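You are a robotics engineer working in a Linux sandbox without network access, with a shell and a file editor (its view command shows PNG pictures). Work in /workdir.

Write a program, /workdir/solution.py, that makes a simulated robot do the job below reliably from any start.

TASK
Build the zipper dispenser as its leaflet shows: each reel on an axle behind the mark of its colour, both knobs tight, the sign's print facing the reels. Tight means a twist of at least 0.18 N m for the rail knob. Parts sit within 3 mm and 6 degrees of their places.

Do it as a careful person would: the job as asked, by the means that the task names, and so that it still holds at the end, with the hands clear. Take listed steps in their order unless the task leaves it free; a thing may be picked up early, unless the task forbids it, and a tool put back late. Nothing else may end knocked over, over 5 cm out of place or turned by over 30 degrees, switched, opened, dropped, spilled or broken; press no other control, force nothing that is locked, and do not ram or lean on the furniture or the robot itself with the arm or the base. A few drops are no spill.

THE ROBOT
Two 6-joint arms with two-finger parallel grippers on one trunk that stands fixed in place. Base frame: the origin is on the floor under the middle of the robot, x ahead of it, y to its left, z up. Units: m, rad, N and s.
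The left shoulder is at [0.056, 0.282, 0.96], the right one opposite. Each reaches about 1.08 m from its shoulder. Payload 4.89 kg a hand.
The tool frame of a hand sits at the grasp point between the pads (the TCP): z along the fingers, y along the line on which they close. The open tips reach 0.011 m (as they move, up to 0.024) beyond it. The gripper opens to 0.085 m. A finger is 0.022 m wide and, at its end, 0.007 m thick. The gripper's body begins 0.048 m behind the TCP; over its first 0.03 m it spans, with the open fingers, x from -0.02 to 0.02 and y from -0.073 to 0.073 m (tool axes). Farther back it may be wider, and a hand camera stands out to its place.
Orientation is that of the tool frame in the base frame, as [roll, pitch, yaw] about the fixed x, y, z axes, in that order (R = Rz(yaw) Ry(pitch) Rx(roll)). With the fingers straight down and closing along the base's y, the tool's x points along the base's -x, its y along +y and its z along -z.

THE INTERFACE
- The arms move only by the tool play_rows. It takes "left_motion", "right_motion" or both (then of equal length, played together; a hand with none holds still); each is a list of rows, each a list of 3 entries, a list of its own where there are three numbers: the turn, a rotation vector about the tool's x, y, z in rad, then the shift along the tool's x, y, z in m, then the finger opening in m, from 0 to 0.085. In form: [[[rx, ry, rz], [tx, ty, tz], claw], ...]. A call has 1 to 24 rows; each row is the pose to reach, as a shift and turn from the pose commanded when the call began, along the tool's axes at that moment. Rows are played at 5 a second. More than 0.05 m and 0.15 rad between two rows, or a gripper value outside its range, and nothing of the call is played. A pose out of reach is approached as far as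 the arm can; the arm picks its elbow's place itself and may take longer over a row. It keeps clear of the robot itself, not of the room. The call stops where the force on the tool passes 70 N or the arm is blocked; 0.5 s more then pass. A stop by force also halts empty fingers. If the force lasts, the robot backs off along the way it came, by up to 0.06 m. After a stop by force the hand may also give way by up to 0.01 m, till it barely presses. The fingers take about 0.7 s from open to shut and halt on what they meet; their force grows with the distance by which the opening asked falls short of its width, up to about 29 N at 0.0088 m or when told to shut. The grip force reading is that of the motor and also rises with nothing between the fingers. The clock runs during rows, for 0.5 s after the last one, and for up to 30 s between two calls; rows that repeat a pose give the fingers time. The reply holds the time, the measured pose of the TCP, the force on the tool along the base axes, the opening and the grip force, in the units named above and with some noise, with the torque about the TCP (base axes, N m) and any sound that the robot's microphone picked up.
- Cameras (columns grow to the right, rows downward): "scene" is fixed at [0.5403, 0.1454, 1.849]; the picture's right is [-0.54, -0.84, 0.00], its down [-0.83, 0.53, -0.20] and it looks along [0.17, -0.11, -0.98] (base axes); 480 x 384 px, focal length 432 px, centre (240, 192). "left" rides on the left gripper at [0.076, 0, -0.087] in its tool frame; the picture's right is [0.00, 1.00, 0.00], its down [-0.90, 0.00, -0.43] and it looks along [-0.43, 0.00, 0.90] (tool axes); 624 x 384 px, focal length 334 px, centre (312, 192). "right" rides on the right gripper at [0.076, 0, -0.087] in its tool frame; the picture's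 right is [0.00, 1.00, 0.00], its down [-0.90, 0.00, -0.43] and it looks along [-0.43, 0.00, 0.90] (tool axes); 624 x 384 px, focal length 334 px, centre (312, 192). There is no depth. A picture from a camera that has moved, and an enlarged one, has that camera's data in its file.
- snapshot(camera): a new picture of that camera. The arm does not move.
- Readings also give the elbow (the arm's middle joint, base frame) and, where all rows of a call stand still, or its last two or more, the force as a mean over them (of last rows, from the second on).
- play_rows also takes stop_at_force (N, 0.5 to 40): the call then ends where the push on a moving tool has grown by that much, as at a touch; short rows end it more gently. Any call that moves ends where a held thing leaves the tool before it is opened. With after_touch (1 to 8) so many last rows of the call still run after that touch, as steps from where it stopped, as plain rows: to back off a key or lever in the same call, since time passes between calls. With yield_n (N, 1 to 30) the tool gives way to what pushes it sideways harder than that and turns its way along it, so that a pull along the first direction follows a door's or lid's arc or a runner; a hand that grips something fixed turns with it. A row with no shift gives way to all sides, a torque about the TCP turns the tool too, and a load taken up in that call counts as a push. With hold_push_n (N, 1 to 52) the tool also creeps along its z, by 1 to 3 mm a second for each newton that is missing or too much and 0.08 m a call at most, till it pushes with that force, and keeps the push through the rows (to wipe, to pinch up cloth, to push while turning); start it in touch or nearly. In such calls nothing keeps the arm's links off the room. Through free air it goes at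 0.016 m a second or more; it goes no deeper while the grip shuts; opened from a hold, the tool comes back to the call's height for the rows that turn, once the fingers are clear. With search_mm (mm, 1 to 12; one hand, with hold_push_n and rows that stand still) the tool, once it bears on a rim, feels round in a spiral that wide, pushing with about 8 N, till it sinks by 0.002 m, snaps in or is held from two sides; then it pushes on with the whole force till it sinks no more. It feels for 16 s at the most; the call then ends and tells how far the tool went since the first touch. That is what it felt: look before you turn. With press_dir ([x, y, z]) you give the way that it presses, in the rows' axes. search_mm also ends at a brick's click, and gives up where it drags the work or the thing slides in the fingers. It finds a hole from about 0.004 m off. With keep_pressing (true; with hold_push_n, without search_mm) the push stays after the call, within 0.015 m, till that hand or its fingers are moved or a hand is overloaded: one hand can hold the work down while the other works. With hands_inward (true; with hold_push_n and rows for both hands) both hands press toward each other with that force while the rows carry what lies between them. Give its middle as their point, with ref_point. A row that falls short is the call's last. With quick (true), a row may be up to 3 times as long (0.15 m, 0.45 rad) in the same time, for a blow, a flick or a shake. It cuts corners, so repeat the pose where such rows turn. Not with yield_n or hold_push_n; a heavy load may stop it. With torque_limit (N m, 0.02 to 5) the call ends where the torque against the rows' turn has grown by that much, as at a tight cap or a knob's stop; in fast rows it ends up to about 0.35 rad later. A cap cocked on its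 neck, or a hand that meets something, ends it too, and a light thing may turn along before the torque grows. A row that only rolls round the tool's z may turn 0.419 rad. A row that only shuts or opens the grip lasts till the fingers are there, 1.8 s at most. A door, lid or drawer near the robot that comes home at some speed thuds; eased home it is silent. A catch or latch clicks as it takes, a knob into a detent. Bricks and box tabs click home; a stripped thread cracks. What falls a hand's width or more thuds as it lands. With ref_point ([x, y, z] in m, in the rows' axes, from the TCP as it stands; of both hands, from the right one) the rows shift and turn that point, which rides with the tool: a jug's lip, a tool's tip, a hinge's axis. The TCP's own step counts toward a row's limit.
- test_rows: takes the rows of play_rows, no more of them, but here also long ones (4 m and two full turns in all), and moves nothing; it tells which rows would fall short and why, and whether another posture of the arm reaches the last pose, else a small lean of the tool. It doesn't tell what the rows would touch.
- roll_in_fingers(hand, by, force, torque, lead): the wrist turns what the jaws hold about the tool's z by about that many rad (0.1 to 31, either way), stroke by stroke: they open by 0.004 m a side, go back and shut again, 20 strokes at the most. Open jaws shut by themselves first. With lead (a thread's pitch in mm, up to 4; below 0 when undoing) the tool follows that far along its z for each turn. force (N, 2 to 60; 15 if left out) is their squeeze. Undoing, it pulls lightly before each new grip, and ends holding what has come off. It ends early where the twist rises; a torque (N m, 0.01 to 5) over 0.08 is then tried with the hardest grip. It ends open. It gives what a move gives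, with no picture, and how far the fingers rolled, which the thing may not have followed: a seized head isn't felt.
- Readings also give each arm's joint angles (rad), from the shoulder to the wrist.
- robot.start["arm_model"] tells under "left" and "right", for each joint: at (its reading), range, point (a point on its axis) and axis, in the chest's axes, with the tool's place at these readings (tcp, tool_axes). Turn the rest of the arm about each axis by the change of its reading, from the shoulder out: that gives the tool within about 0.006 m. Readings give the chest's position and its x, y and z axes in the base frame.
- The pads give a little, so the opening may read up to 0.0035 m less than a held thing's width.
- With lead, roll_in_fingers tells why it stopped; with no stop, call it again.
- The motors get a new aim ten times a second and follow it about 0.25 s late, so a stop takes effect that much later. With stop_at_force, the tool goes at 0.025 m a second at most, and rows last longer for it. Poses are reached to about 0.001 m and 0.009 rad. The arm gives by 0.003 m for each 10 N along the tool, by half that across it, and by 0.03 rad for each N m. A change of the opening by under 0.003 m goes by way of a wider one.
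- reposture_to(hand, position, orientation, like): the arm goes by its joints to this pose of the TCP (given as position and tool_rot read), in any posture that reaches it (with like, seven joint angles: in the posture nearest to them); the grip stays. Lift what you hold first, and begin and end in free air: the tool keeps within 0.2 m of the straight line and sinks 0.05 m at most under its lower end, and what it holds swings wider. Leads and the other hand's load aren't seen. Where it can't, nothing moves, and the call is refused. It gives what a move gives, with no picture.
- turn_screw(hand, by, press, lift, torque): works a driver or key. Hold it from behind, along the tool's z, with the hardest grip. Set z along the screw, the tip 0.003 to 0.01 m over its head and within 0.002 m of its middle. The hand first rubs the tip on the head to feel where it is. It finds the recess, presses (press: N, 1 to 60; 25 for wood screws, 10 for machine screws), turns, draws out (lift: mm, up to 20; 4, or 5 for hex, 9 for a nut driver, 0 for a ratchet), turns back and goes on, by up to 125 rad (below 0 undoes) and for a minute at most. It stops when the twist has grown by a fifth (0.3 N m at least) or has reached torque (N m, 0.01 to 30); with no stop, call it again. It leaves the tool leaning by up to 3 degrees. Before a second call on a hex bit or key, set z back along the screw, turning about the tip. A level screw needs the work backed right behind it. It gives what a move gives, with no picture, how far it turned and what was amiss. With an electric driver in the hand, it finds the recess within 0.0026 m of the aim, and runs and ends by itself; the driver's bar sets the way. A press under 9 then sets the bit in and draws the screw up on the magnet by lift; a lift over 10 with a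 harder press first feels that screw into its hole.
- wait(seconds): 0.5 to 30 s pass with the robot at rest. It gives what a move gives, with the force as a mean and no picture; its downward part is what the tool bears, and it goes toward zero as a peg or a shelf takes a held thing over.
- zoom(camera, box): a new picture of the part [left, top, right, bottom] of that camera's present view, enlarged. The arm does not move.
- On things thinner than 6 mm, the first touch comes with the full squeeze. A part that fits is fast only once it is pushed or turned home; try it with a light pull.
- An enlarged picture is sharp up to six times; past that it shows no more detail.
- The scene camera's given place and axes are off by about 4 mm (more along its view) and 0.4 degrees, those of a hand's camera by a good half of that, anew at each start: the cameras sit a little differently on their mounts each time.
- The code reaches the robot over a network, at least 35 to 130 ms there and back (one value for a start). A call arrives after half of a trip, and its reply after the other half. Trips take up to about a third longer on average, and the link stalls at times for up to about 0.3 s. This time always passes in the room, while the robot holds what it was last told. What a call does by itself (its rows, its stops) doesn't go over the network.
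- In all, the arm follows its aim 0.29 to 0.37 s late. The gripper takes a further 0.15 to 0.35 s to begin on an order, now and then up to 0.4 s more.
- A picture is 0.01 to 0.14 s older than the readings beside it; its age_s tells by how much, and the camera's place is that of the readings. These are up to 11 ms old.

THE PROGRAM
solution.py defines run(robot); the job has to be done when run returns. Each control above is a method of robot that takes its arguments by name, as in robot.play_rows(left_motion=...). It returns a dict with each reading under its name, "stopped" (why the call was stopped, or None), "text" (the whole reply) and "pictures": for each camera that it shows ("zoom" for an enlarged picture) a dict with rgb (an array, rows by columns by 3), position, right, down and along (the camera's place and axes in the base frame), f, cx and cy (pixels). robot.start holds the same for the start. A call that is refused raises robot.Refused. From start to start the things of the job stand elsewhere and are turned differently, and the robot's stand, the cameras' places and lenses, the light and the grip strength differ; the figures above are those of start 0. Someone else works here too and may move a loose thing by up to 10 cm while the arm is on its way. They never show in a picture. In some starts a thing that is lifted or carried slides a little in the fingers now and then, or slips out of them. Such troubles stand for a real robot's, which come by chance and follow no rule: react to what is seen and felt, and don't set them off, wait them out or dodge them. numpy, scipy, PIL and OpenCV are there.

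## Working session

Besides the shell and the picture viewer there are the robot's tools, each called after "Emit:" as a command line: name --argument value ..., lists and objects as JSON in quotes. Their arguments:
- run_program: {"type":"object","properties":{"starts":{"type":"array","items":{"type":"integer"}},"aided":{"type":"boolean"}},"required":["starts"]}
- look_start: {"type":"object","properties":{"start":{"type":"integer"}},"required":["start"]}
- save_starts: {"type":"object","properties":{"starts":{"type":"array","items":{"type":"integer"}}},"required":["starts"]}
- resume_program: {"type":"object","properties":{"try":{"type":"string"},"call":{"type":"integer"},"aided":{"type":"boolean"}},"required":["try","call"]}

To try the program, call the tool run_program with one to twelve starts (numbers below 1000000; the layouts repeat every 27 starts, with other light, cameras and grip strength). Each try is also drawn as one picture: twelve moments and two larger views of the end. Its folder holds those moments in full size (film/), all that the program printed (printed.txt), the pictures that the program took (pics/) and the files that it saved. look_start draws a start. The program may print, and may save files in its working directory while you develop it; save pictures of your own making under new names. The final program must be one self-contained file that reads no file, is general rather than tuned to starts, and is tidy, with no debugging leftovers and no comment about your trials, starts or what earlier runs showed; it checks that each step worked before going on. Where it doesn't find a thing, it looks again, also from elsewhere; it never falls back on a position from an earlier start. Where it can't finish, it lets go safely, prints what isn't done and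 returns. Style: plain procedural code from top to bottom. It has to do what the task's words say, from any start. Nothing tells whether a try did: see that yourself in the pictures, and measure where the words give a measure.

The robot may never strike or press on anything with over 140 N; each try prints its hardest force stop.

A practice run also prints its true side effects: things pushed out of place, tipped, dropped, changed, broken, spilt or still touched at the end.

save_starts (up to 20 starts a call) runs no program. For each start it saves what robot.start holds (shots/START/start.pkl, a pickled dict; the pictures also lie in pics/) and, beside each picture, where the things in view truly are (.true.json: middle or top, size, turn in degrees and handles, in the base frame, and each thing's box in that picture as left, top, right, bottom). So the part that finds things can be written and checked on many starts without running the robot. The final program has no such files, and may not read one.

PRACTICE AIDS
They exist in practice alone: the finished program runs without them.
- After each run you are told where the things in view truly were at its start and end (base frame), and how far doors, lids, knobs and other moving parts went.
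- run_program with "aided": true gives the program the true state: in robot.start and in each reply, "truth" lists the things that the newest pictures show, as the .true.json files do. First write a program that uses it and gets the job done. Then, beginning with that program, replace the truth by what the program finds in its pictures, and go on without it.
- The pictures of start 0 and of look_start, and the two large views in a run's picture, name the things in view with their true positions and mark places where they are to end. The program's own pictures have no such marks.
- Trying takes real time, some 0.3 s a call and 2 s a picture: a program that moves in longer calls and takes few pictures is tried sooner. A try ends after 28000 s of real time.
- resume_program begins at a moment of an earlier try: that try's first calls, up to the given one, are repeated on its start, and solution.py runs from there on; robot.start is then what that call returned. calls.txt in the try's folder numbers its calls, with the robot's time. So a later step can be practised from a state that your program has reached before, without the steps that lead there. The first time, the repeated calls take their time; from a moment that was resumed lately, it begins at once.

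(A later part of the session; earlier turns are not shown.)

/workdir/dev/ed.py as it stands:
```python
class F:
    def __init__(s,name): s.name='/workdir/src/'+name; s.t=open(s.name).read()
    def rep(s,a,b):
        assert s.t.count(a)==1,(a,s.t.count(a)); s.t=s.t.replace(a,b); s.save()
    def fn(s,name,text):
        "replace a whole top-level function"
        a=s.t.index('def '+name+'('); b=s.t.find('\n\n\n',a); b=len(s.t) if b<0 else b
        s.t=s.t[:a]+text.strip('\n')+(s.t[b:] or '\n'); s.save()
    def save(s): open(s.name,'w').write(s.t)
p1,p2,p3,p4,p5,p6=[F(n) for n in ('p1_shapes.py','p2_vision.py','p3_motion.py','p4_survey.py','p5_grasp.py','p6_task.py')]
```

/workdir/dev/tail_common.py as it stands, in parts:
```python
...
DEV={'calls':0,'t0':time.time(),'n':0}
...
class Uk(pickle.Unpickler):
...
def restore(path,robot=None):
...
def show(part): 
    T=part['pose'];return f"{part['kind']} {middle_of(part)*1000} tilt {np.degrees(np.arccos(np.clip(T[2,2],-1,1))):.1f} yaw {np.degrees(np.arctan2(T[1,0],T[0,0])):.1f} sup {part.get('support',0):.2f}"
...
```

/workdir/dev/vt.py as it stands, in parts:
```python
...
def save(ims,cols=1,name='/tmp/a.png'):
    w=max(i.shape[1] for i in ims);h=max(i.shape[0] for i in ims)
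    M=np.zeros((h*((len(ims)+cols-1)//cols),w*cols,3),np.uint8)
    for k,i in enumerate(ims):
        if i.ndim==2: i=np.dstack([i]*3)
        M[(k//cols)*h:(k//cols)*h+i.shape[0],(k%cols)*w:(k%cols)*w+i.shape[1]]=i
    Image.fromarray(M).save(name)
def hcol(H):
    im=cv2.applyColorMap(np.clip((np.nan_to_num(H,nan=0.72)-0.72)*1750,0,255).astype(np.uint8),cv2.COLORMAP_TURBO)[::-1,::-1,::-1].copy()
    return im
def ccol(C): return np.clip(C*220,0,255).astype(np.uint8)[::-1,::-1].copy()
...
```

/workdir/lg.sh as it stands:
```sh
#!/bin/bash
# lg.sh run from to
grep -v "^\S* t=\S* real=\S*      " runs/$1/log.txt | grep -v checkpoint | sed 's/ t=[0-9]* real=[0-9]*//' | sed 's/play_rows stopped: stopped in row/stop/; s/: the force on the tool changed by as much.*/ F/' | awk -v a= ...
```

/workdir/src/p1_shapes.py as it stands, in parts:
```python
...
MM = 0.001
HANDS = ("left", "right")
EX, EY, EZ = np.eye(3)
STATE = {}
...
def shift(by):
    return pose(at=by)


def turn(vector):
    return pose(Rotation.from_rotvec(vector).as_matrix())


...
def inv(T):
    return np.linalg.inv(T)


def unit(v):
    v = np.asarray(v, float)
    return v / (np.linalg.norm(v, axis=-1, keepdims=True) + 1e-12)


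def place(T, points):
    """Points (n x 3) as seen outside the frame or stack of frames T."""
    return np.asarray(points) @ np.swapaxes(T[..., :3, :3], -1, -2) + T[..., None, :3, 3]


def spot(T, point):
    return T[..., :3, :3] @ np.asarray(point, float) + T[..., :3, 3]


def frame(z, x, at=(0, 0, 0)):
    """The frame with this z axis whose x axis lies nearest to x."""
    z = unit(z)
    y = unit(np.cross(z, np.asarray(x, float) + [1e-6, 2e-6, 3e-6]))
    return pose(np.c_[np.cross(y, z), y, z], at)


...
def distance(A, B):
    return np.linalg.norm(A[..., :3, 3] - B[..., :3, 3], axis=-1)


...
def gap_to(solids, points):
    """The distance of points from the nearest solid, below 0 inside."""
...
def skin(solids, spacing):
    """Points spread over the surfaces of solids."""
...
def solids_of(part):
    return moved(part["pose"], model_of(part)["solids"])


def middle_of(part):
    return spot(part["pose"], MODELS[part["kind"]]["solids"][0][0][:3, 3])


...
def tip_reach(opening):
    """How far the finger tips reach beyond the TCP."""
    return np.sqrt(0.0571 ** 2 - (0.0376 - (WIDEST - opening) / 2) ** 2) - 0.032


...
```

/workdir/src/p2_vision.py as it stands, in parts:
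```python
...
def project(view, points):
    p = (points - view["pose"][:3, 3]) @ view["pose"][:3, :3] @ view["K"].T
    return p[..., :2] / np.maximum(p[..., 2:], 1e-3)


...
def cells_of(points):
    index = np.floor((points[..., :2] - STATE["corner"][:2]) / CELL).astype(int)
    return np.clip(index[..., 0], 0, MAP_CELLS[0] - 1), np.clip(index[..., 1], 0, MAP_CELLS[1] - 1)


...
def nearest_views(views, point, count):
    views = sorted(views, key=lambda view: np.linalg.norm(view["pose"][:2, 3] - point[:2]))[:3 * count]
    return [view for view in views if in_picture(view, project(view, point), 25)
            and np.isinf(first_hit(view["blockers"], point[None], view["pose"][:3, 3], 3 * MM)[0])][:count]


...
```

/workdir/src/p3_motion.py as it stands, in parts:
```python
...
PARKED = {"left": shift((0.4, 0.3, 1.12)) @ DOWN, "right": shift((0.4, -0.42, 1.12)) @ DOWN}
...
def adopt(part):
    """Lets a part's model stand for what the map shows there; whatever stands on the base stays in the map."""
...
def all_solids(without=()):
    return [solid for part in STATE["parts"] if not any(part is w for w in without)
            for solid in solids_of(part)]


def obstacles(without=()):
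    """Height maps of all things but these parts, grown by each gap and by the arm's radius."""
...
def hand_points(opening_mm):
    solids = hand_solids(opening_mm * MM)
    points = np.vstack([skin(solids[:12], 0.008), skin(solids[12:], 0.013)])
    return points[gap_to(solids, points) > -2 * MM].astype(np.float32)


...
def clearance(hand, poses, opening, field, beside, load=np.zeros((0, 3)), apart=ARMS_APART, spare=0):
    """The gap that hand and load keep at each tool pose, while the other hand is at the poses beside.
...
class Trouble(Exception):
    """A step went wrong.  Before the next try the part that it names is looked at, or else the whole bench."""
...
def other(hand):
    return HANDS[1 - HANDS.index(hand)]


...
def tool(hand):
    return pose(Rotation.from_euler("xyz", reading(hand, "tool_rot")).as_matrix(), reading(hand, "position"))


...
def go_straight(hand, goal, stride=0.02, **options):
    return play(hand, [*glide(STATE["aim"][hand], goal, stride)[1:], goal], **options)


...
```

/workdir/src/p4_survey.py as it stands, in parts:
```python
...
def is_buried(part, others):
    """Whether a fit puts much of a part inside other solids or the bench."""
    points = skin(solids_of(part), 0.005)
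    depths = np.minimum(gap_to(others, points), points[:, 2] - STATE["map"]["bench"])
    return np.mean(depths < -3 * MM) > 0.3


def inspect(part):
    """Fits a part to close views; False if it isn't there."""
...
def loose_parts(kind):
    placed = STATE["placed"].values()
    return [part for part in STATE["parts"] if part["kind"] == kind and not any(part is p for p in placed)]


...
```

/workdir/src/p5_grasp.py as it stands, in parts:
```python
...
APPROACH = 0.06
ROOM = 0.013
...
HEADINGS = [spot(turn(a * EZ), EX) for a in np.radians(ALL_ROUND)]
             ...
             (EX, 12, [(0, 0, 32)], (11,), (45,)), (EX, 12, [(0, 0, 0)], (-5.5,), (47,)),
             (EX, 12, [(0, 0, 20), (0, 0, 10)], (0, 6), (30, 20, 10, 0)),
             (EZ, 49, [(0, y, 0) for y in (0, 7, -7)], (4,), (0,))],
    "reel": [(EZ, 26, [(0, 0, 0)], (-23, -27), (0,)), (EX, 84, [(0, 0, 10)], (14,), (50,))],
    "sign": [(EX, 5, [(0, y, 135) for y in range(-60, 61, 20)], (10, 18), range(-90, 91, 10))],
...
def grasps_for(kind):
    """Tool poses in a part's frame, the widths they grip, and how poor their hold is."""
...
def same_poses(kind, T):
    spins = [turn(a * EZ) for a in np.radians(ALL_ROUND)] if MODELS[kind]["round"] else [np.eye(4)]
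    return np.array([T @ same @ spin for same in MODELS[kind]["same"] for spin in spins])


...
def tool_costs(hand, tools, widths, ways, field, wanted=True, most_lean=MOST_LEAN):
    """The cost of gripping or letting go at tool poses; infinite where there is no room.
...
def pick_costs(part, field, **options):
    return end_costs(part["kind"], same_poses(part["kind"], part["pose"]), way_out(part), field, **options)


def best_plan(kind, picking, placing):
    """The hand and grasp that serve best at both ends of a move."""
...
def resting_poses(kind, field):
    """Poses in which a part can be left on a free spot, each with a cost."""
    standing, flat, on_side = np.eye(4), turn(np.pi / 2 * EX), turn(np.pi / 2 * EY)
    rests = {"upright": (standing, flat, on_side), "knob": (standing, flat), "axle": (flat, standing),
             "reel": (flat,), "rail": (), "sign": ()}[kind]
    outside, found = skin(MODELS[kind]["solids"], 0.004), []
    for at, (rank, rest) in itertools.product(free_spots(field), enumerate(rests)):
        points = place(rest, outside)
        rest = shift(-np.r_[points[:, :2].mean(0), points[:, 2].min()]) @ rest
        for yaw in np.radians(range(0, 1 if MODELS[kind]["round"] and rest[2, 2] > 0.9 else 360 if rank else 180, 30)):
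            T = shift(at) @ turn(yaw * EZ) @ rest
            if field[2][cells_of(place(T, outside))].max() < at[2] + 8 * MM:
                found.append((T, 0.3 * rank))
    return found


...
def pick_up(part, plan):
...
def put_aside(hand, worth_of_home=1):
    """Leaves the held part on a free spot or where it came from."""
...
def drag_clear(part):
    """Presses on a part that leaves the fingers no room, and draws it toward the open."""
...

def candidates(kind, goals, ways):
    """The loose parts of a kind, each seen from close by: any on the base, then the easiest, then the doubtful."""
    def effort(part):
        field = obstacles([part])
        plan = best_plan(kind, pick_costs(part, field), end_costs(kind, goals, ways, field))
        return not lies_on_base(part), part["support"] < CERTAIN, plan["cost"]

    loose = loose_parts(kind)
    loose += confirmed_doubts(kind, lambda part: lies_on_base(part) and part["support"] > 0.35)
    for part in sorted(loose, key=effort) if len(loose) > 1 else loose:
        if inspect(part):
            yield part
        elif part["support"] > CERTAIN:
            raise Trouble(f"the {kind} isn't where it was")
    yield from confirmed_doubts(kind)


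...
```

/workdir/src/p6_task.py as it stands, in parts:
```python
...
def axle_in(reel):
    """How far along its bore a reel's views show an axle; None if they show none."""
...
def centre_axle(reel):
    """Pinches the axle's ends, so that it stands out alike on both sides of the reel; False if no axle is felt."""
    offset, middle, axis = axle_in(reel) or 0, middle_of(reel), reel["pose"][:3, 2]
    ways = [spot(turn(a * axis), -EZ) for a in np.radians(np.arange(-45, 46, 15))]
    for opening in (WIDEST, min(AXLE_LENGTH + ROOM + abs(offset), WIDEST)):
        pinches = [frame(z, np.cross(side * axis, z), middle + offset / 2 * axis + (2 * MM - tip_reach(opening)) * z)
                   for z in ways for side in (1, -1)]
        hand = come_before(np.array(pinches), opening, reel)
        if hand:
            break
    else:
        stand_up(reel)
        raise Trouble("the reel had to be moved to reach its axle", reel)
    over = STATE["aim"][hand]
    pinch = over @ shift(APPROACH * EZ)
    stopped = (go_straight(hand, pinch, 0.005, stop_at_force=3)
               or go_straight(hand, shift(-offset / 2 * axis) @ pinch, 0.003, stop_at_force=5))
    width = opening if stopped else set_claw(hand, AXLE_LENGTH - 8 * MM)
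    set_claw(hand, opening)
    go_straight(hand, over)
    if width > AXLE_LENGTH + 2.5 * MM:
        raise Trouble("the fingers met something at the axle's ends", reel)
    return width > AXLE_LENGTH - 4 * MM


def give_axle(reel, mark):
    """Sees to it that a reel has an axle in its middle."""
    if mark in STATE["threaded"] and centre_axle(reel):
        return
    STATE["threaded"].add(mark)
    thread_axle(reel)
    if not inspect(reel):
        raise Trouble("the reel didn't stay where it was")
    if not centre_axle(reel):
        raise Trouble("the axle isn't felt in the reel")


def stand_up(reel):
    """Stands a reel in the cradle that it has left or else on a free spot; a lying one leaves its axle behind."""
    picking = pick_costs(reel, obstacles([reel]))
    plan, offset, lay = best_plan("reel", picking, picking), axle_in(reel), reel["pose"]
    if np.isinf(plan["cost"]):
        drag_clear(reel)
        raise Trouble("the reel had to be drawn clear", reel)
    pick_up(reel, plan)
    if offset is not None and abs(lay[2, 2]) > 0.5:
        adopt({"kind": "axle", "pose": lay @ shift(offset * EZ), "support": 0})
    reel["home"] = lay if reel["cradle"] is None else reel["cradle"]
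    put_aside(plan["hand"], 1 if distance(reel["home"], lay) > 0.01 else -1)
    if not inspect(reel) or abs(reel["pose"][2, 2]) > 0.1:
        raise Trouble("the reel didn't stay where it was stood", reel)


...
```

```bash
cd /workdir && ./lg.sh 028_start32 983 1640 200 | grep -v "refit\|wander\|let go\|check_grip\|plan_move\|===== clear" | head -50; ./lg.sh 028_start32 2330 2380 200 | grep -v "let go\|plan_move" | head -30;  ./lg.sh 028_start33 1340 2100 200 | grep -v "refit\|wander\|let go\|check_grip\|plan_move\|===== clear\|pinch\|push left\|take_aim\|picked\|  stop" | head -50
```

```text
[983] DROP knob [726.  207.5 818.8] tilt 0.9 yaw -98.5 sup 0.73
[986] TROUBLE the left arm stopped on its way: the held thing left the tool
[986] TROUBLE the knob isn't in the fingers
[1188] survey 64 cpu 129
[1188] ===== fit_knob ((-65, 128, 0),)
[1198] inspect True knob [ 714.4 -272.5  758.4] tilt 0.0 yaw 0.0 sup 0.66 cpu 10.6
[1198] plan right cost 2.65 w 25 rest z pick [  -0.   -0. -100.] z place [   0.    0. -100.] tcp in part [ 0.   0.  31.6] to [668.6 109.8 747.8] skew 0
[1205]  picked, width 26.1 force [-0.2 -0.1  0.2]
[1213]     stop 12 (right hand) F
[1213]   push left 1.4 [0.1 1.1 0.8] [30. 10. 10.]
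[1227] inspect True knob [669.1 109.7 759. ] tilt 0.0 yaw 0.0 sup 0.63 cpu 8.8
[1227] plan left cost 0.40 w 25  z pick [   0.   -0. -100.] z place [  -0.    0. -100.] tcp in part [ 0.   0.  31.6] to [737.3 199.  784. ] skew 0
[1235]  picked, width 25.5 force [-0.5 -0.3 -0.1]
[1260]  fingers take_aim knob  n 83 sup 0.77 w 25.5 moved [-0.3  0.  -0.5] [0.  0.4 0. ] off square 0.3 l 0.87 [-1.8  0.2 -0.2] r 0.81 [0.4 0.8 0.8] r 0.86 [-0.5  1.6  0.6] cpu 1
[1263]     stop 12 (left hand) F
[1263]   push left 5.1 [ 0.6 -0.1 -0.3] [ 40.   0. -30.]
[1264]     stop 3 (left hand): it sank and bears again, or is held from two sides; the commanded pose is now th
[1268]     roll_in_fingers stopped: the twist at the wrist rose to the torque asked for
[1272] ===== fit_knob ((-65, -128, 0),)
[1281] inspect True knob [699.6 278.1 761.8] tilt 93.2 yaw 102.1 sup 0.71 cpu 4.9
[1293] inspect False knob [ 818.3 -276.8  757.6] tilt 88.4 yaw -178.7 sup 0.44 cpu 14.5
[1302] inspect False knob [ 698.6 -210.1  754.6] tilt 86.2 yaw 90.4 sup 0.42 cpu 14.8
[1310]     stop 19 (left hand) F
[1312]   dragged knob [683.6 250.4 761.8] tilt 93.2 yaw 102.1 sup 0.71
[1312] TROUBLE the knob had to be drawn clear
[1324] inspect False knob [683.6 250.4 761.8] tilt 93.2 yaw 102.1 sup 0.71 cpu 14.8
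[1524] survey 64 cpu 107
[1524] ===== fit_knob ((-65, -128, 0),)
[1531] inspect True knob [700.8 270.7 761.3] tilt 92.8 yaw 96.6 sup 0.71 cpu 4.4
[1531] plan left cost 8.06 w 20 rest z pick [ -4.2  65.9 -75.1] z place [  -0.    0. -100.] tcp in part [21.9 -0.  10. ] to [668.    7.  759.7] skew 0
[1539]  picked, width 19.900000000000002 force [ 1.1 -3.7  2.3]
[1547]     stop 10 (left hand) F
[1547]   push left 1.0 [0.1 0.  0.6] [-10. -10. -20.]
[1555] inspect True knob [659.2   4.4 762.9] tilt 92.1 yaw -73.1 sup 0.66 cpu 4.2
[1555] plan right cost 4.13 w 25 rest z pick [ 67.2  29.6 -67.8] z place [-35.4  61.2 -70.7] tcp in part [ 0.  17.4 27.4] to [ 766.2 -397.6  739.9] skew 0
[1565]  picked, width 25.4 force [-0.3 -0.5  0. ]
[1590]     stop 10 (right hand) F
[1590]   push left 0.8 [-0.1 -0.2  1.2] [ 20.  30. -20.]
[1598] inspect True knob [ 769.2 -398.6  747. ] tilt 0.0 yaw 0.0 sup 0.77 cpu 2.9
[1598] plan right cost 0.63 w 25  z pick [   0.    0. -100.] z place [  -0.    0. -100.] tcp in part [-0.  -0.  34.6] to [738.9 -57.8 783.9] skew 0
[1605]  picked, width 25.9 force [-0.1  0.2  1.1]
[1620]  fingers take_aim knob  n 121 sup 0.67 w 25.9 moved [ 1.  -0.1 -1.8] [-0.  -0.3 -0. ] off square 0.4 r 0.74 [ 0.  -1.3 -0.4] l 0.70 [-0.5  1.1 -2.4] l 0.74 [ 0.5  0.2 -0.4] cpu 1
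[1623]     stop 11 (right hand) F
[1623]   push left 5.8 [ 0.1 -0.1 -0.6] [  0.  50. -20.]
[1624]     stop 3 (right hand): it sank and bears again, or is held from two sides; the commanded pose is now t
[1626]     roll_in_fingers stopped: the grip shut on nothing
[1628] TROUBLE the knob doesn't get tight
[2335] inspect True reel [745.3 416.9 790. ] tilt 90.0 yaw -0.1 sup 0.87 cpu 1.0
[2341] inspect True axle [653.  407.6 767.4] tilt 89.6 yaw 0.0 sup 0.71 cpu 1.4
[2341] plan left cost 1.36 w 12  z pick [  4.8  16.6 -98.5] z place [  0.   17.3 -98.5] tcp in part [ -0.  -18.8  32.3] to [745.3 416.9 790. ] skew 0
[2345]  refit take_hold axle sup 0.79 moved [-0.3  0.5 -0.3] [ 0.  -0.  -0.1]
[2348]  picked, width 11.4 force [-0.5 -0.1 -0.1]
[2350]  fingers check_grip axle  n 47 sup 0.67 w 11.4 moved [-1.1 -0.1 -0.2] [-0.  -0.   0.1] off square 0.2 cpu 0
[2353]  fingers check_grip axle  n 49 sup 0.64 w 11.4 moved [-0.6 -0.2 -0.5] [-0.  -0.1  0.1] off square 0.2 cpu 0
[2356]   wander right None margin 10 cpu 2.0
[2356]   wander right None margin 4 cpu 2.1
[2356]  refit follow reel sup 0.80 moved [-0.6  0.1  0. ] [0.  0.  0.1]
[2356]  fingers take_aim axle  n 49 sup 0.80 w 11.4 moved [-0.2 -0.2  0.6] [-0.   0.1  0.1] off square 0.2 l 0.78 [ 0.4 -0.1 -0.1] cpu 0
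[2359]     stop 12 (left hand) F
[2359]   push left 31.3 [ 0.1  0.1 -1. ] [-40.  10. -20.]
[2361]   wander right None margin 10 cpu 2.1
[2361]   wander right 3 margin 4 cpu 1.9
[2365]  refit follow reel sup 0.87 moved [-1.3 -1.  -0. ] [ 0.  -0.  -0.1]
[2365]  fingers take_aim axle SLIPPED n 92 sup 0.79 w 11.4 moved [-0.9 -0.7  0.4] [-0.   3.6  0. ] off square 3.6 l 0.85 [0.6 0.6 0.2] r 0.91 [1.5 1.4 1.3] cpu 1
[2369]   push left 0.4 [0.1 0.3 0.4] [  0.  30. -10.]
[2371]   wander right None margin 10 cpu 1.8
[2371]   wander right None margin 4 cpu 1.8
[2371] TROUBLE the right arm can't get out of the way
[2371] ===== clear_hands ()
[2373]   wander right 3 margin 10 cpu 0.1
[2376] ===== clear_hands ()
[1343] survey 64 cpu 132
[1343] ===== fit_reel ((-42, 28, 0),)
[1349] inspect True reel [862.1 417.2 791.2] tilt 90.0 yaw 0.0 sup 0.88 cpu 0.8
[1349]   axle_in None
[1367] inspect True axle [ 647.4 -141.9  766.1] tilt 90.1 yaw -0.1 sup 0.87 cpu 1.2
[1367] plan left cost 1.27 w 12  z pick [ -0.  -17.1 -98.5] z place [ -0.   17.4 -98.5] tcp in part [ -0.  -18.8  32.3] to [862.1 417.2 791.2] skew 0
[1398] inspect True reel [860.7 417.2 791. ] tilt 90.0 yaw 0.4 sup 0.85 cpu 0.8
[1398]   axle_in 0.003060492025644901
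[1407] plan left cost 0.43 w 26  z pick [  -0.   -0. -100.] z place [  -0.1    0.  -100. ] tcp in part [47.5 -0.   0. ] to [813.3 101.1 821. ] skew 0
[1434] ===== fit_reel ((-42, -28, 0),)
[1443] inspect True reel [744.2 417.4 790.9] tilt 90.1 yaw 0.0 sup 0.88 cpu 0.8
[1451] inspect True axle [ 647.6 -231.7  767. ] tilt 90.0 yaw -0.1 sup 0.74 cpu 1.3
[1451] plan left cost 1.11 w 12  z pick [ 22.1 -17.3 -96. ] z place [ -0.   17.5 -98.5] tcp in part [ -0.  -18.8  32.3] to [744.2 417.4 790.9] skew 0
[1482] inspect True reel [744.1 417.4 790.9] tilt 90.0 yaw -0.0 sup 0.87 cpu 0.7
[1482]   axle_in None
[1491] plan left cost 0.43 w 26  z pick [  -0.   -0. -100.] z place [  -0.1    0.  -100. ] tcp in part [47.5 -0.   0. ] to [813.4  45.1 821. ] skew 0
[1519] ===== fit_reel ((-42, -84, 0),)
[1528] inspect True reel [862.  297.  791.4] tilt 89.9 yaw 0.2 sup 0.88 cpu 0.8
[1534] inspect True axle [865.2 337.9 763.4] tilt 68.4 yaw 7.7 sup 0.72 cpu 0.8
[1544] inspect False axle [1044.8   89.3  856.2] tilt 165.0 yaw 99.5 sup 0.51 cpu 5.1
[1556] inspect False axle [1021.9 -133.4  774.5] tilt 18.3 yaw -95.0 sup 0.52 cpu 5.9
[1568] inspect False axle [1042.   190.   875.2] tilt 12.0 yaw 142.0 sup 0.47 cpu 5.4
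[1576]   dragged axle [856.9 368.8 763.4] tilt 68.4 yaw 7.7 sup 0.72
[1576] TROUBLE the axle had to be drawn clear
[1588] inspect False axle [856.9 368.8 763.4] tilt 68.4 yaw 7.7 sup 0.72 cpu 5.6
[1801] survey 66 cpu 106
[1801] ===== fit_reel ((-42, -84, 0),)
[1808] inspect True reel [862.3 297.  791.3] tilt 90.1 yaw -0.0 sup 0.88 cpu 0.8
[1808]   axle_in None
[1825] inspect True axle [864.7 338.4 763.1] tilt 68.6 yaw 7.7 sup 0.78 cpu 0.8
[1834] inspect False axle [1003.4   24.4  793.2] tilt 10.9 yaw -68.3 sup 0.54 cpu 4.9
[1847] inspect False axle [1031.9  -41.3  804.7] tilt 14.3 yaw 137.8 sup 0.47 cpu 7.0
[1857]   dragged axle [856.4 369.4 763.1] tilt 68.6 yaw 7.7 sup 0.78
[1857] TROUBLE the axle had to be drawn clear
[1869] inspect False axle [856.4 369.4 763.1] tilt 68.6 yaw 7.7 sup 0.78 cpu 5.2
[2082] survey 66 cpu 115
[2082] ===== fit_reel ((-42, -84, 0),)
[2088] inspect True reel [862.1 296.9 791. ] tilt 90.0 yaw 0.0 sup 0.89 cpu 0.7
[2088]   axle_in None
```

```bash
cd /workdir && ./lg.sh 028_start32 1626 1900 200 | grep -v "wander\|let go\|check_grip\|plan_move\|===== clear" | head -20; ls runs/028_start34/film/ | tail -4; grep -a "^\[1671" runs/028_start34/log.txt | cut -c1-120; ls runs/028_start34/o14[2-3]* runs/028_start29/o2204* runs/028_start33/o1534* runs/028_start32/o16[2-9]*; cat > /tmp/t8.py <<'EOF'
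exec(open('/workdir/dev/vt.py').read())
os.chdir('/workdir/runs')
restore('/workdir/runs/028_start34/ck_1671_reel.pkl')
p=np.array([0.809,0.004,0.795])
vs=nearest_views(STATE['map']['views'],p,6)
ims=[]
for v in vs:
    u,w=project(v,p).astype(int);im=np.pad(v['rgb'],((100,100),(100,100),(0,0)))[w+20:w+180,u+20:u+180];ims.append(cv2.resize(im,None,fx=2.5,fy=2.5,interpolation=cv2.INTER_CUBIC))
i,j=cells_of(p)
for H in (STATE['map']['heights'],STATE['map']['clutter']):
    ims.append(cv2.resize(hcol(H[i-40:i+40,j-40:j+40]),None,fx=5,fy=5,interpolation=cv2.INTER_NEAREST))
save(ims,4)
EOF
python3 /tmp/t8.py
```

```text
[1626]     roll_in_fingers stopped: the grip shut on nothing
[1628] TROUBLE the knob doesn't get tight
[1643] inspect False knob [744.3 -52.  807.3] tilt 0.6 yaw -45.3 sup 0.77 cpu 13.4
[1844]  refit follow base sup 0.68 moved [-0.9 -1.  -0.1] [-0.  -0.   0.3]
[1844] survey 64 cpu 117
[1844] ===== fit_knob ((-65, -128, 0),)
[1851] inspect True knob [686.7 -35.2 760.7] tilt 180.0 yaw -180.0 sup 0.71 cpu 3.5
[1851] plan right cost 7.86 w 25 rest z pick [ 61.2  61.2 -50. ] z place [ 25.  -43.3 -86.6] tcp in part [  0.  -21.3  -2.3] to [ 752.9 -389.7  752.3] skew 0
[1857]  refit take_hold knob sup 0.78 moved [-0.2 -2.4 -2.5] [-0.  0.  0.]
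[1860]  picked, width 25.3 force [-1.5  0.3  3.8]
[1869]     stop 9 (right hand) F
[1869]   push left 2.7 [ 0.7 -0.3  0.8] [  0. -40. -10.]
[1877] inspect True knob [ 757.6 -400.8  750.6] tilt 90.0 yaw -150.0 sup 0.73 cpu 4.3
[1877] plan right cost 4.69 w 25 rest z pick [-35.6  61.1 -70.7] z place [ 68.3 -18.3 -70.7] tcp in part [  0.  -17.4  27.4] to [ 885.5 -421.5  740.4] skew 0
[1881]  refit take_hold knob sup 0.57 moved [-0.9  1.1  0.2] [-0. -0. -0.]
[1884]  picked, width 25.3 force [ 0.6 -0.3 -0.4]
08_1771s.png
09_2184s.png
10_2831s.png
11_3021s.png
[1671 t=2623 real=4243]  refit follow base sup 0.84 moved [-0.1 -0.   0. ] [-0. -0.  0.]
[1671 t=2623 real=4278]  refit is_seated reel sup 0.72 moved [-1.  -0.2 -0.2] [-0.8  0.2  0. ]
[1671 t=2623 real=4337] survey 72 cpu 119
[1671 t=2623 real=4337]      base [799.  -24.1 760.1] tilt 0.0 yaw 0.2 sup 0.00 lik 0.00
[1671 t=2623 real=4337]      reel [809.7  59.9 821.1] tilt 90.0 yaw -15.4 sup 0.82 lik 0.99
[1671 t=2623 real=4337]      sign [ 898.9 -296.4  828. ] tilt 3.6 yaw 0.1 sup 0.62 lik 1.00
[1671 t=2623 real=4337]      reel [861.9 198.2 792. ] tilt 90.4 yaw 0.0 sup 0.75 lik 0.93
[1671 t=2623 real=4337]      reel [743.9 317.9 792.4] tilt 89.9 yaw 0.1 sup 0.72 lik 0.93
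[1671 t=2623 real=4337]      reel [858.1 317.4 792.5] tilt 90.1 yaw 0.1 sup 0.70 lik 0.93
[1671 t=2623 real=4337]      axle [810.1   5.3 796.4] tilt 23.5 yaw 13.6 sup 0.95 lik 0.61
[1671 t=2623 real=4337]      axle [652.4 218.3 766. ] tilt 90.4 yaw -0.2 sup 0.62 lik 0.78
[1671 t=2623 real=4337]      axle [ 711.5 -231.7  759.7] tilt 73.9 yaw 90.9 sup 0.53 lik 0.81
[1671 t=2623 real=4337]      ? axle [1076.8  195.9  831.1] tilt 12.6 yaw 25.5 sup 0.44 lik 0.74
[1671 t=2623 real=4337]      ? axle [1066.3  125.   851.7] tilt 99.5 yaw -23.7 sup 0.46 lik 0.61
[1671 t=2623 real=4337] ===== fit_reel ((-42, 28, 0),)
[1671 t=2623 real=4337] checkpoint reel
runs/028_start29/o2204_inspect_reel.jpg
runs/028_start32/o1620_take_aim_knob.jpg
runs/028_start32/o1643_inspect_knob.jpg
runs/028_start33/o1534_inspect_axle.jpg
runs/028_start34/o1422_take_hold_reel.jpg
runs/028_start34/o1427_check_grip_reel.jpg
runs/028_start34/o1431_check_grip_reel.jpg
runs/028_start34/o1437_check_grip_reel.jpg
```

View /tmp/a.png

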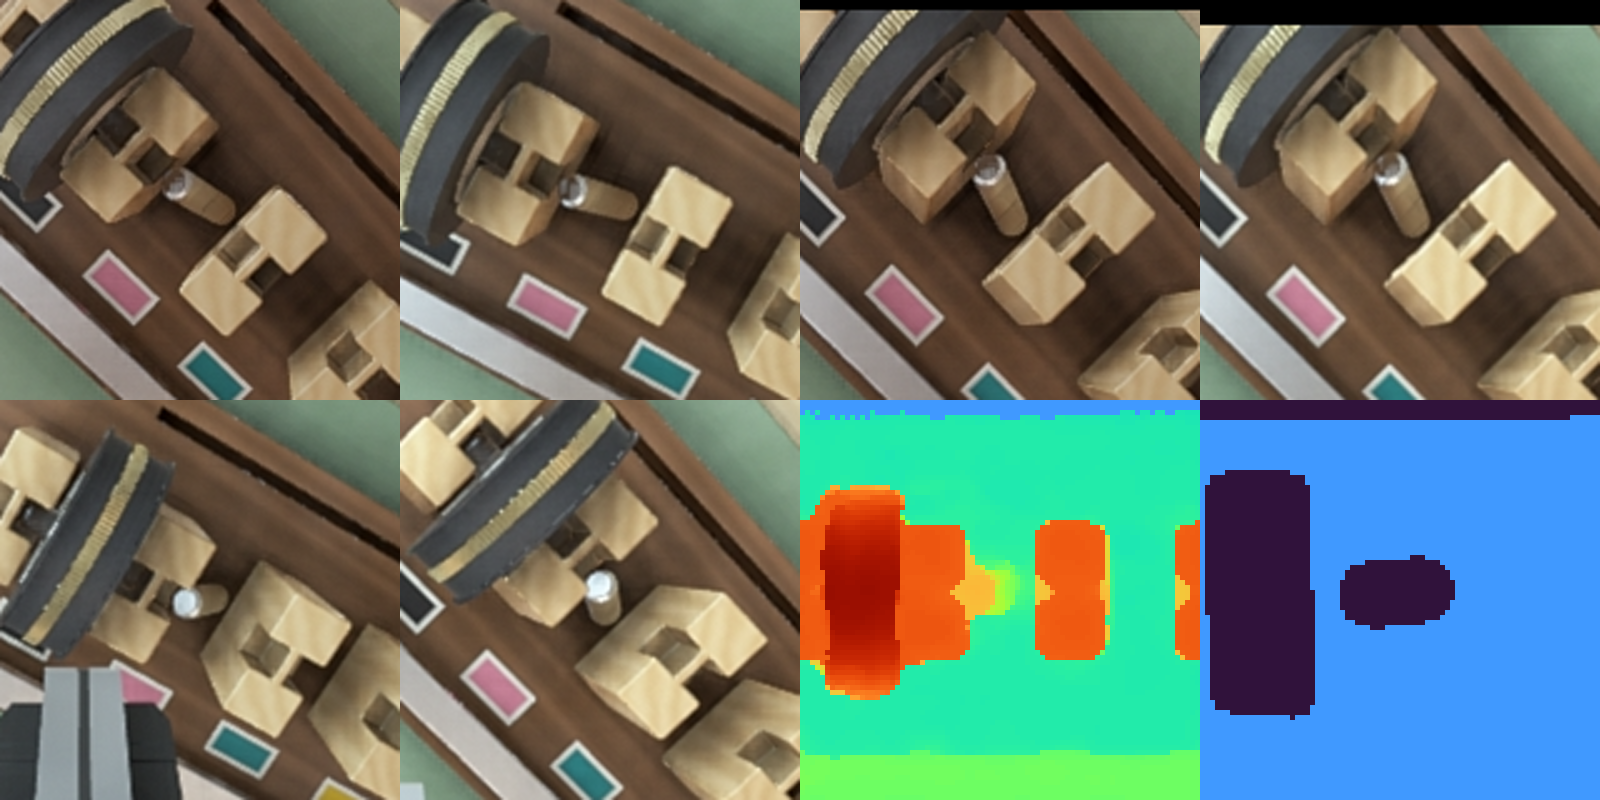

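```bash
cd /workdir && cat > /tmp/e4.py <<'EOF'
exec(open('/workdir/dev/ed.py').read())
p5.rep('''(EX, 84, [(0, 0, 10)], (14,), (50,))],''','''(EX, 84, [(0, 0, 10)], (14,), (50, 15))],''')
p5.rep('''             "reel": (flat,), "rail": (), "sign": ()}[kind]''','''             "reel": (flat, standing), "rail": (), "sign": ()}[kind]''')
p5.rep('''def candidates(kind, goals, ways):''','''def take_up(part, extra=0):
    """Picks a part up with whatever grasp is easiest, each having an extra cost; gives the hand."""
    costs, poses = pick_costs(part, obstacles([part]))
    plan = best_plan(part["kind"], (costs, poses), (costs + extra, poses))
    if np.isinf(plan["cost"]):
        drag_clear(part)
        raise Trouble(f"the {part['kind']} had to be drawn clear", part)
    pick_up(part, plan)
    return plan["hand"]


def candidates(kind, goals, ways):''')
p6.fn('stand_up','''def stand_up(reel):
    """Stands a reel in the cradle that it has left or else on a free spot; a lying one leaves its axle behind.

    Fingers that come along the bore can do no more than lay it down where there is room.
    """
    offset, lay = axle_in(reel), reel["pose"]
    hand = take_up(reel, 10 * (np.abs(grasps_for("reel")[0][:, 2, 2]) > 0.9))
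    if offset is not None and abs(lay[2, 2]) > 0.5:
        adopt({"kind": "axle", "pose": lay @ shift(offset * EZ), "support": 0})
    reel["home"] = lay if reel["cradle"] is None else reel["cradle"]
    put_aside(hand, 1 if distance(reel["home"], lay) > 0.01 else -3)
    if not inspect(reel) or abs(reel["pose"][2, 2]) > 0.1:
        raise Trouble("the reel doesn't stand yet", reel)
''')
p6.rep('''    give_axle(reel, mark)
''','''    give_axle(reel, mark)
    for stray in filter(inspect, filter(lies_on_base, loose_parts("axle"))):
        put_aside(take_up(stray), -10)
''')
EOF
python3 /tmp/e4.py; cat > /tmp/t9.py <<'EOF'
exec(open('/workdir/dev/vt.py').read())
os.chdir('/workdir/runs')
is_in_reach=lambda hand,poses: True
def pl(plan): 
    if np.isinf(plan['cost']): return 'inf'
    T=plan['from']@inv(plan['grip']);return f"{plan['hand']} {plan['cost']:.2f} w {plan['width']} z {T[:3,2]*100} at {T[:3,3]*1000}"
print(np.round(grasps_for('reel')[0][:,2,2],2),grasps_for('reel')[1:])
for ck,kind,near in (('028_start34/ck_1671_reel.pkl','axle',(810,5)),('028_start29/ck_2213_clear_hands.pkl','reel',(940,-20)),('028_start29/ck_2428_reel.pkl','reel',(940,-20)),('028_start34/ck_1234_reel.pkl','reel',(810,24)),('028_start31/ck_1383_reel.pkl','reel',(774,244)),('028_start33/ck_1801_reel.pkl','axle',(864,338))):
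    Uk.memo_.clear();restore('/workdir/runs/'+ck)
    part=min(loose_parts(kind),key=lambda r:np.linalg.norm(middle_of(r)[:2]*1000-near))
    costs,poses=pick_costs(part,obstacles([part]))
    extra=10*(np.abs(grasps_for('reel')[0][:,2,2])>0.9) if kind=='reel' else 0
    print(ck,show(part),'buried',is_buried(part,all_solids([part])),pl(best_plan(kind,(costs,poses),(costs+extra,poses))))
    if kind=='reel': print(costs)
Uk.memo_.clear();restore('/workdir/runs/028_start29/ck_509_clear_hands.pkl')
for p in STATE['parts'][1:]: print(show(p),is_buried(p,all_solids([p])))
EOF
python3 /tmp/t9.py
```

```text
[ 0.   0.   0.   0.  -0.6 -0.6 -1.  -1. ] (array([0. , 0. , 0. , 0. , 0.1, 0.1, 0.1, 0.1]), array([0.3, 0.3, 0.4, 0.4, 5.3, 5.2, 5.3, 5.2]))
028_start34/ck_1671_reel.pkl axle [810.1   5.3 796.4] tilt 23.5 yaw 13.6 sup 0.95 buried False inf
028_start29/ck_2213_clear_hands.pkl reel [938.4  -9.  757.6] tilt 7.9 yaw -0.0 sup 0.78 buried False inf
[[inf inf inf inf inf inf inf inf]
 [inf inf inf inf inf inf inf inf]]
028_start29/ck_2428_reel.pkl reel [947.1 -41.  759. ] tilt 7.3 yaw -124.8 sup 0.70 buried False inf
[[inf inf inf inf inf inf inf inf]
 [inf inf inf inf inf inf inf inf]]
028_start34/ck_1234_reel.pkl reel [809.6  24.7 850.6] tilt 0.8 yaw 0.0 sup 0.81 buried False right 6.38 w 0.084 z [ 54.9  53.6 -64.2] at [810.9  26.2 858.9]
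[[inf inf inf inf 0.7 0.6 0.1 0.1]
 [inf inf inf inf 0.6 0.6 0.1 0.1]]
028_start31/ck_1383_reel.pkl reel [774.7 245.3 773.3] tilt 13.2 yaw 0.0 sup 0.86 buried False right 6.57 w 0.084 z [ 54.2  38.1 -74.9] at [776.1 248.6 781.1]
[[inf inf inf inf 0.7 0.7 0.  0. ]
 [inf inf inf inf 1.9 0.7 inf inf]]
028_start33/ck_1801_reel.pkl axle [865.1 338.3 762.4] tilt 69.6 yaw 7.9 sup 0.84 buried False inf
sign [ 892.5 -197.8  825.8] tilt 3.3 yaw -0.4 sup 0.82 False
reel [745.2 417.  792. ] tilt 90.0 yaw -0.0 sup 0.78 False
reel [745.1 297.1 791. ] tilt 90.1 yaw -0.0 sup 0.77 False
reel [863.1 297.2 792.1] tilt 90.3 yaw -0.0 sup 0.74 False
reel [863.3 416.7 792.5] tilt 89.9 yaw 0.1 sup 0.75 False
axle [ 646.7 -142.9  764.6] tilt 91.9 yaw -0.1 sup 0.82 False
axle [ 646.9 -233.   764.5] tilt 91.7 yaw -0.3 sup 0.73 False
axle [653.6 316.9 765.6] tilt 90.0 yaw 0.0 sup 0.65 False
axle [653.4 406.8 766.6] tilt 91.0 yaw -0.2 sup 0.61 False
knob [654.7 252.3 757.8] tilt 2.0 yaw -0.1 sup 0.91 False
knob [ 703.2 -258.7  755.1] tilt 5.8 yaw -2.4 sup 0.71 False
knob [733.6 -63.7 738.1] tilt 82.1 yaw -179.6 sup 0.67 True
```

```bash
cd /workdir && grep -a -A3 "dragged" runs/0[12]*/log.txt | grep -a "dragged\|inspect\|Trying" | cut -c1-150 | head -30; sed -n '/^def finger_solids/,/^def arm_shape/p' src/p1_shapes.py | head -50; sed -n '/^MODELS/,/^}/p' src/p1_shapes.py
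```

```text
runs/027_start4/log.txt:[1121 t=1784 real=2431]   dragged knob [ 731.9 -343.8  757.4] tilt 0.0 yaw 0.0 sup 0.81
runs/027_start4/log.txt:[1401 t=2156 real=2823]   dragged knob [ 731.3 -343.6  758.4] tilt 0.0 yaw 0.0 sup 0.66
runs/027_start4/log.txt:[1424 t=2207 real=2863]   dragged knob [ 730.8 -344.4  757.5] tilt 0.0 yaw 0.0 sup 0.64
runs/027_start4/log.txt:[1704 t=2574 real=3239]   dragged knob [ 730.7 -344.2  758.3] tilt 0.0 yaw 0.0 sup 0.66
runs/028_start29/log.txt:[2213 t=3407 real=5471]   dragged reel [938.4  -9.  757.6] tilt 7.9 yaw -0.0 sup 0.78
runs/028_start29/log.txt:[2443 t=3667 real=5865]   dragged reel [940.   -9.7 757.4] tilt 7.7 yaw -124.8 sup 0.78
runs/028_start32/log.txt:[1312 t=2094 real=3428]   dragged knob [683.6 250.4 761.8] tilt 93.2 yaw 102.1 sup 0.71
runs/028_start33/log.txt:[1576 t=2539 real=4266]   dragged axle [856.9 368.8 763.4] tilt 68.4 yaw 7.7 sup 0.72
runs/028_start33/log.txt:[1857 t=2912 real=4909]   dragged axle [856.4 369.4 763.1] tilt 68.6 yaw 7.7 sup 0.78
def finger_solids(opening):
    w, t = opening / 2 / MM, tip_reach(opening) / MM
    corner = [np.interp(w, (0, 13, 25, 43), v) for v in ((55, 59, 63, 63), (-62, -68, -74, -85))]
    solids = []
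    for s in (1, -1):
        inner, outer = (s * (w + 7.5), t - 44), (s * (w + 26), t - 50)
        middle = (s * (0.6 * (w + 7.5) + 5.2), 0.6 * (t - 44) - 31)
        solids += [box((-11, 11), (s * w, s * (w + 7)), (t - 38, t)),
                   box((-8, 8), (s * (w + 6), s * (w + 13)), (t - 40, t - 6)),
                   link(inner, outer, 14, 6.5), link(outer, (s * corner[0], corner[1]), 14, 6.5),
                   link(inner, middle, 14, 6), link(middle, (s * 13, -77), 19.5, 6)]
    return solids


def hand_solids(opening):
    housing = (CAMERA @ shift((0, 0, -0.013)), np.full(3, 0.014), False)
    return finger_solids(opening) + [
        box((-15, 15), (-26, 26), (-70, -47)), box((-15, 15), (-43, 43), (-102, -64)),
        cylinder(39, (-200, -99)), box((-56, -30), (-17, 17), (-120, -80)),
        box((36, 72), (-8, 8), (-126, -100)), housing]


def arm_joints(hand, T):
    """Joint angles (elbow up) for tool poses, and whether the arm has them."""
    T = MIRROR[hand] @ T @ MIRROR[hand]
    x, z = T[..., :3, 0], T[..., :3, 2]
    p = T[..., :3, 3] - HAND * z - SHOULDER
    swing = np.arctan2(p[..., 1], p[..., 0]) - np.arcsin(
        np.clip(SIDE_STEP / np.hypot(p[..., 0], p[..., 1]), -1, 1))
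    out = np.stack([np.cos(swing), np.sin(swing), 0 * swing], -1)
    across = np.cross(EZ, out)
    axis = unit(np.cross(z, across))
    wrist = p - WRIST * axis
    r, h = (wrist * out).sum(-1), wrist[..., 2]
    elbow = np.arccos(np.clip(
        (r * r + h * h - UPPER_ARM ** 2 - FOREARM ** 2) / (2 * UPPER_ARM * FOREARM), -1, 1))
    lean = np.arctan2(r, h) - np.arctan2(FOREARM * np.sin(elbow), UPPER_ARM + FOREARM * np.cos(elbow))
    q = np.stack([swing, lean, elbow,
                  lean + elbow + np.arctan2(axis[..., 2], (axis * out).sum(-1)),
                  np.arccos(np.clip((z * across).sum(-1), -1, 1)),
                  np.arctan2((np.cross(x, axis) * z).sum(-1), -(axis * x).sum(-1))], -1)
    return q, np.all((q > JOINT_RANGE[:, 0]) & (q < JOINT_RANGE[:, 1]), -1)


def arm_shape(hand, q):
MODELS = {
    "base": {
        "solids": [box((-81, 81), (-145, 145), (-BASE_HEIGHT, 0))]
        + [cylinder(3, (0, STUD_HEIGHT), x, y) for x, y, _ in STUDS],
        "edges": np.vstack([outline(80.9, 144.9, 9), offset(outline(2.9, 80.5, 9), SIGN_SLOT)]
                           + [offset(outline(18.4, 7.4, 3.5), at) for at in MORTISES]
                           + [offset(outline(8.1, 15.1, 3.5), at) for at in MARKS]
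                           + [offset(outline(5.65, 12.65, 5), at) for at in MARKS]),
        "same": [np.eye(4)], "round": False},
    "upright": {
        "solids": [box((-25, 25), (-12, 12), (0, 44)), box((-18, 18), (-7, 7), (-16, 2)),
                   box((6.5, 25), (-12, 12), (42, 66)), box((-25, -6.5), (-12, 12), (42, 66)),
                   box((-8, 8), (-1.5, 1.5), (42, 66))],
        "edges": np.vstack([edge(*line, 0.8) for line in (
            ((25, 12, 1), (25, 12, 65), EX, EY), ((7.5, 12, 66), (24, 12, 66), EY, EZ),
            ((25, 0, 66), (25, 11, 66), EX, EZ), ((0, 12, 0), (24, 12, 0), EY, -EZ),
            ((25, 0, 0), (25, 11, 0), EX, -EZ), ((6.5, 12, 45), (6.5, 12, 65), -EX, EY),
            ((0, 12, 44), (5.5, 12, 44), EY, EZ), ((6.5, 2.5, 66), (6.5, 11, 66), -EX, EZ),
            ((0, 1.5, 66), (5.5, 1.5, 66), EY, EZ), ((18, 7, -15), (18, 7, -1), EX, EY),
            ((0, 7, -16), (17, 7, -16), EY, -EZ), ((18, 0, -16), (18, 6, -16), EX, -EZ))]),
        "same": HALF_TURNS, "round": False},
    "rail": {
        "solids": [box((-8, 8), (-118, 118), (6, 14)), box((-8, 8), (116, 140), (0, 14)),
                   box((-8, 8), (-140, -116), (0, 14))],
        "edges": np.vstack([edge((8, 0, 14), (8, 115, 14), EX, EZ, 0.5, 4),
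                            edge((8, 0, 6), (8, 115, 6), EX, -EZ, 0.5, 6)]
                           + [offset(part, (0, y, 0)) for y in (128, -128) for part in (
                               block(8, 12, (0, 14), 0.5, 3.5),
                               circle(4, 14, 1, 16), circle(4, 0, -1, 16))]),
        "same": HALF_TURNS, "round": False},
    "knob": {
        "solids": [cylinder(9.5, (0, 20)), cylinder(12.2, (0, 17))],
        "edges": np.vstack([circle(12.7, 20, 1, 48, 3.5), circle(12, 0, -1, 48, 0.1),
                            circle(3.3, 0, -1, 24), flanks(12.7, (4, 16), 8)]),
        "same": [np.eye(4)], "round": True},
    "axle": {
        "solids": [cylinder(5.6, (-24, 24))],
        "edges": np.vstack([AXLE_ENDS, flanks(6, (-21, 21), 20)]),
        "same": END_FOR_END, "round": True},
    "reel": {
        "solids": [cylinder(40.4, (-13, 13)), cylinder(42, (11.5, 13)), cylinder(42, (-13, -11.5))],
        "edges": np.vstack([ring for side in (1, -1) for ring in (
            circle(42, 13 * side, side, 72, 0.3), circle(42, 11.5 * side, -side, 48, 0.1),
            circle(40.9, 2.55 * side, side, 72, 0.05), circle(24, 13 * side, side, 48),
            circle(12, 13 * side, side, 24))]),
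        "same": END_FOR_END, "round": True, "face": EZ},
    "sign": {
        "solids": [box((-2.5, 2.5), (-80, 80), (0, 150))],
        "edges": np.array([row for row in block(2.5, 80, (0, 150), 0.2, 4)
                           if row[2] > 1 * MM or abs(row[1]) > 62 * MM]),
        "same": [np.eye(4)], "round": False, "face": EX},
}
```

```bash
cd /workdir && cat > /tmp/e5.py <<'EOF'
exec(open('/workdir/dev/ed.py').read())
p5.fn('drag_clear','''def push_clear(part):
    """Pushes a part that leaves the fingers no room toward the open, with the shut fingers behind it."""
    field, points = obstacles([part]), skin(solids_of(part), 0.003)
    low, high = points[:, 2].min(), points[:, 2].max()

    def worth(step):
        swept = points + np.outer((0.3, 0.6, 1), step)[:, None] + 4 * MM * EZ
        gripping = pick_costs(dict(part, pose=shift(step) @ part["pose"]), field)[0].min()
        return 200 * np.mean(swept[..., 2] < field[0][cells_of(swept)]) + min(gripping, 20) + 10 * np.abs(step).sum()

    def pushes(ahead):
        across = np.cross(EZ, ahead)
        for height, lean, x in itertools.product(np.linspace(low + 5 * MM, high - 5 * MM, 4), (0, -0.4, 0.4),
                                                 (ahead, -ahead, across, -across)):
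            z, at = unit(lean * ahead - EZ), np.r_[middle_of(part)[:2], height]
            poses = np.array([frame(z, x, at - back * ahead - tip_reach(0) * z) for back in np.arange(0, 0.1, 0.002)])
            gaps = gap_to(solids_of(part), place(poses, hand_points(0)[hand_points(0)[:, 2] > -0.04])).min(1)
            yield from poses[gaps > 3 * MM][:1]

    for step in sorted((length * heading for length in (0.035, 0.07) for heading in HEADINGS), key=worth):
        hand = come_before(np.array(list(pushes(unit(step)))), 0, part, step)
        if hand:
            break
    else:
        raise Trouble(f"there is no way to the {part['kind']}")
    behind = STATE["aim"][hand] @ shift(APPROACH * EZ)
    if not go_straight(hand, behind, 0.004, stop_at_force=3):
        go_straight(hand, shift(step) @ behind, 0.003, stop_at_force=10)
        part["pose"] = shift((tool(hand) - behind)[:3, 3] - 3 * MM * unit(step)) @ part["pose"]
        go_straight(hand, shift(-3 * MM * unit(step)) @ STATE["aim"][hand], 0.003)
    go_straight(hand, STATE["aim"][hand] @ shift(-APPROACH * EZ))
''')
p5.t=p5.t.replace('drag_clear','push_clear').replace('had to be drawn clear','had to be pushed clear');p5.save()
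p5.rep('''(EX, 12, [(0, 0, 20), (0, 0, 10)], (0, 6), (30, 20, 10, 0)),''','''(EX, 12, [(0, 0, z) for z in (20, 10, 0)], (0, 6), (30, 20, 10, 0)),''')
EOF
python3 /tmp/e5.py; sed -i 's/drag_clear/push_clear/' dev/tail_log.py; cat > /tmp/t10.py <<'EOF'
exec(open('/workdir/dev/vt.py').read())
os.chdir('/workdir/runs')
is_in_reach=lambda hand,poses: True
def pl(plan): 
    if np.isinf(plan['cost']): return 'inf'
    T=plan['from']@inv(plan['grip']);return f"{plan['hand']} {plan['cost']:.2f} w {plan['width']} z {T[:3,2]*100} at {T[:3,3]*1000}"
class Done(Exception): pass
def come_before(poses,opening,part,onward=0*EZ):
    field=obstacles([part])
    costs=np.array([tool_costs(hand,poses,max(opening-ROOM,0),onward,field) for hand in HANDS])
    DEV['n']+=1
    if np.isfinite(costs.min()):
        T=poses[np.unravel_index(costs.argmin(),costs.shape)[1]]
        after=pick_costs(dict(part,pose=shift(onward)@part['pose']),field)[0].min()
        print('   push',DEV['n'],onward*1000,'tip',spot(T,tip_reach(0)*EZ)*1000,'z',T[:3,2]*100,'x',T[:3,0]*100,round(costs.min(),2),'then',round(after,2));raise Done
cases=[('028_start34/ck_1671_reel.pkl','axle',(810,5),None),('028_start29/ck_2428_reel.pkl','reel',(940,-20),None),('028_start33/ck_1801_reel.pkl','axle',(864,338),None),('028_start32/ck_1272_knob.pkl','knob',(700,278),None)]
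cases+=[('028_start34/ck_1671_reel.pkl','axle',(810,5),shift((0.810+dx,0.004+dy,0.777))@turn(a*EZ)@turn(np.pi/2*EY)) for a,dx,dy in ((0,0,0),(0.3,0,0),(0,0.005,0.009),(0.2,-0.02,0))]
for ck,kind,near,T in cases:
    Uk.memo_.clear();restore('/workdir/runs/'+ck)
    part=min(loose_parts(kind),key=lambda r:np.linalg.norm(middle_of(r)[:2]*1000-near))
    if T is not None: part['pose']=T
    costs,poses=pick_costs(part,obstacles([part]))
    print(ck,show(part),pl(best_plan(kind,(costs,poses),(costs,poses))));DEV['n']=0;t=time.time()
    try: push_clear(part)
    except Done: pass
    except Trouble as e: print('   ',e)
    print('   cpu',round(time.time()-t))
    if kind=='reel':
        G=grasps_for('reel')[0][6];tools=same_poses('reel',part['pose'])@G;tools=tools[tools[:,2,2]<0]
        for h in HANDS: print(h,(clearance(h,tools,0.085,obstacles([part]),[PARKED[other(h)]])*1000).astype(int))
        i,j=cells_of(middle_of(part));save([cv2.resize(hcol(obstacles([part])[0][i-60:i+60,j-90:j+90]),None,fx=4,fy=4,interpolation=cv2.INTER_NEAREST),cv2.resize(ccol(STATE['map']['colours'][i-60:i+60,j-90:j+90]),None,fx=4,fy=4)],2)
EOF
python3 /tmp/t10.py
```

```text
028_start34/ck_1671_reel.pkl axle [810.1   5.3 796.4] tilt 23.5 yaw 13.6 sup 0.95 inf
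   push 1 [70.  0.  0.] tip [786.1   5.3 802.8] z [   0.    0. -100.] x [   0. -100.    0.] 0.74 then 0.12
   cpu 12
028_start29/ck_2428_reel.pkl reel [947.1 -41.  759. ] tilt 7.3 yaw -124.8 sup 0.70 inf
   push 26 [35.  0.  0.] tip [893.1 -41.  772.2] z [ 37.1   0.  -92.8] x [92.8  0.  37.1] 0.92 then inf
   cpu 16
left [-3000 -3000 -3000 -3000 -3000 -3000 -3000 -3000 -3000 -3000 -3000 -3000 -3000 -3000 -3000 -3000 -3000 -3000 -3000 -3000 -3000 -3000 -3000 -3000]
right [-3000 -3000 -3000 -3000 -3000 -3000 -3000 -3000 -3000 -3000 -3000 -3000 -3000 -3000 -3000 -3000 -3000 -3000 -3000 -3000 -3000 -3000 -3000 -3000]
028_start33/ck_1801_reel.pkl axle [865.1 338.3 762.4] tilt 69.6 yaw 7.9 sup 0.84 inf
   push 8 [67.6 18.1  0. ] tip [843.9 332.6 765.3] z [   0.    0. -100.] x [-25.9  96.6   0. ] 1.54 then 0.17
   cpu 6
028_start32/ck_1272_knob.pkl knob [699.1 278.9 759.3] tilt 86.8 yaw 102.1 sup 0.71 inf
    there is no way to the knob
   cpu 27
028_start34/ck_1671_reel.pkl axle [810.   4. 777.] tilt 90.0 yaw 0.0 sup 0.95 inf
   push 1 [70.  0.  0.] tip [768.    4.  776.4] z [   0.    0. -100.] x [   0. -100.    0.] 1.54 then 0.65
   cpu 4
028_start34/ck_1671_reel.pkl axle [810.   4. 777.] tilt 90.0 yaw 17.2 sup 0.95 inf
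   push 1 [70.  0.  0.] tip [770.    4.  776.4] z [   0.    0. -100.] x [   0. -100.    0.] 1.54 then 0.53
   cpu 4
028_start34/ck_1671_reel.pkl axle [815.  13. 777.] tilt 90.0 yaw 0.0 sup 0.95 inf
    there is no way to the axle
   cpu 20
028_start34/ck_1671_reel.pkl axle [790.   4. 777.] tilt 90.0 yaw 11.5 sup 0.95 left 3.93 w 0.012 z [   0.    0. -100.] at [761.6  -1.8 799.1]
   push 12 [-70.   0.   0.] tip [830.    4.  776.4] z [  -0.    0. -100.] x [  0. 100.   0.] 1.66 then 0.04
   cpu 8
```

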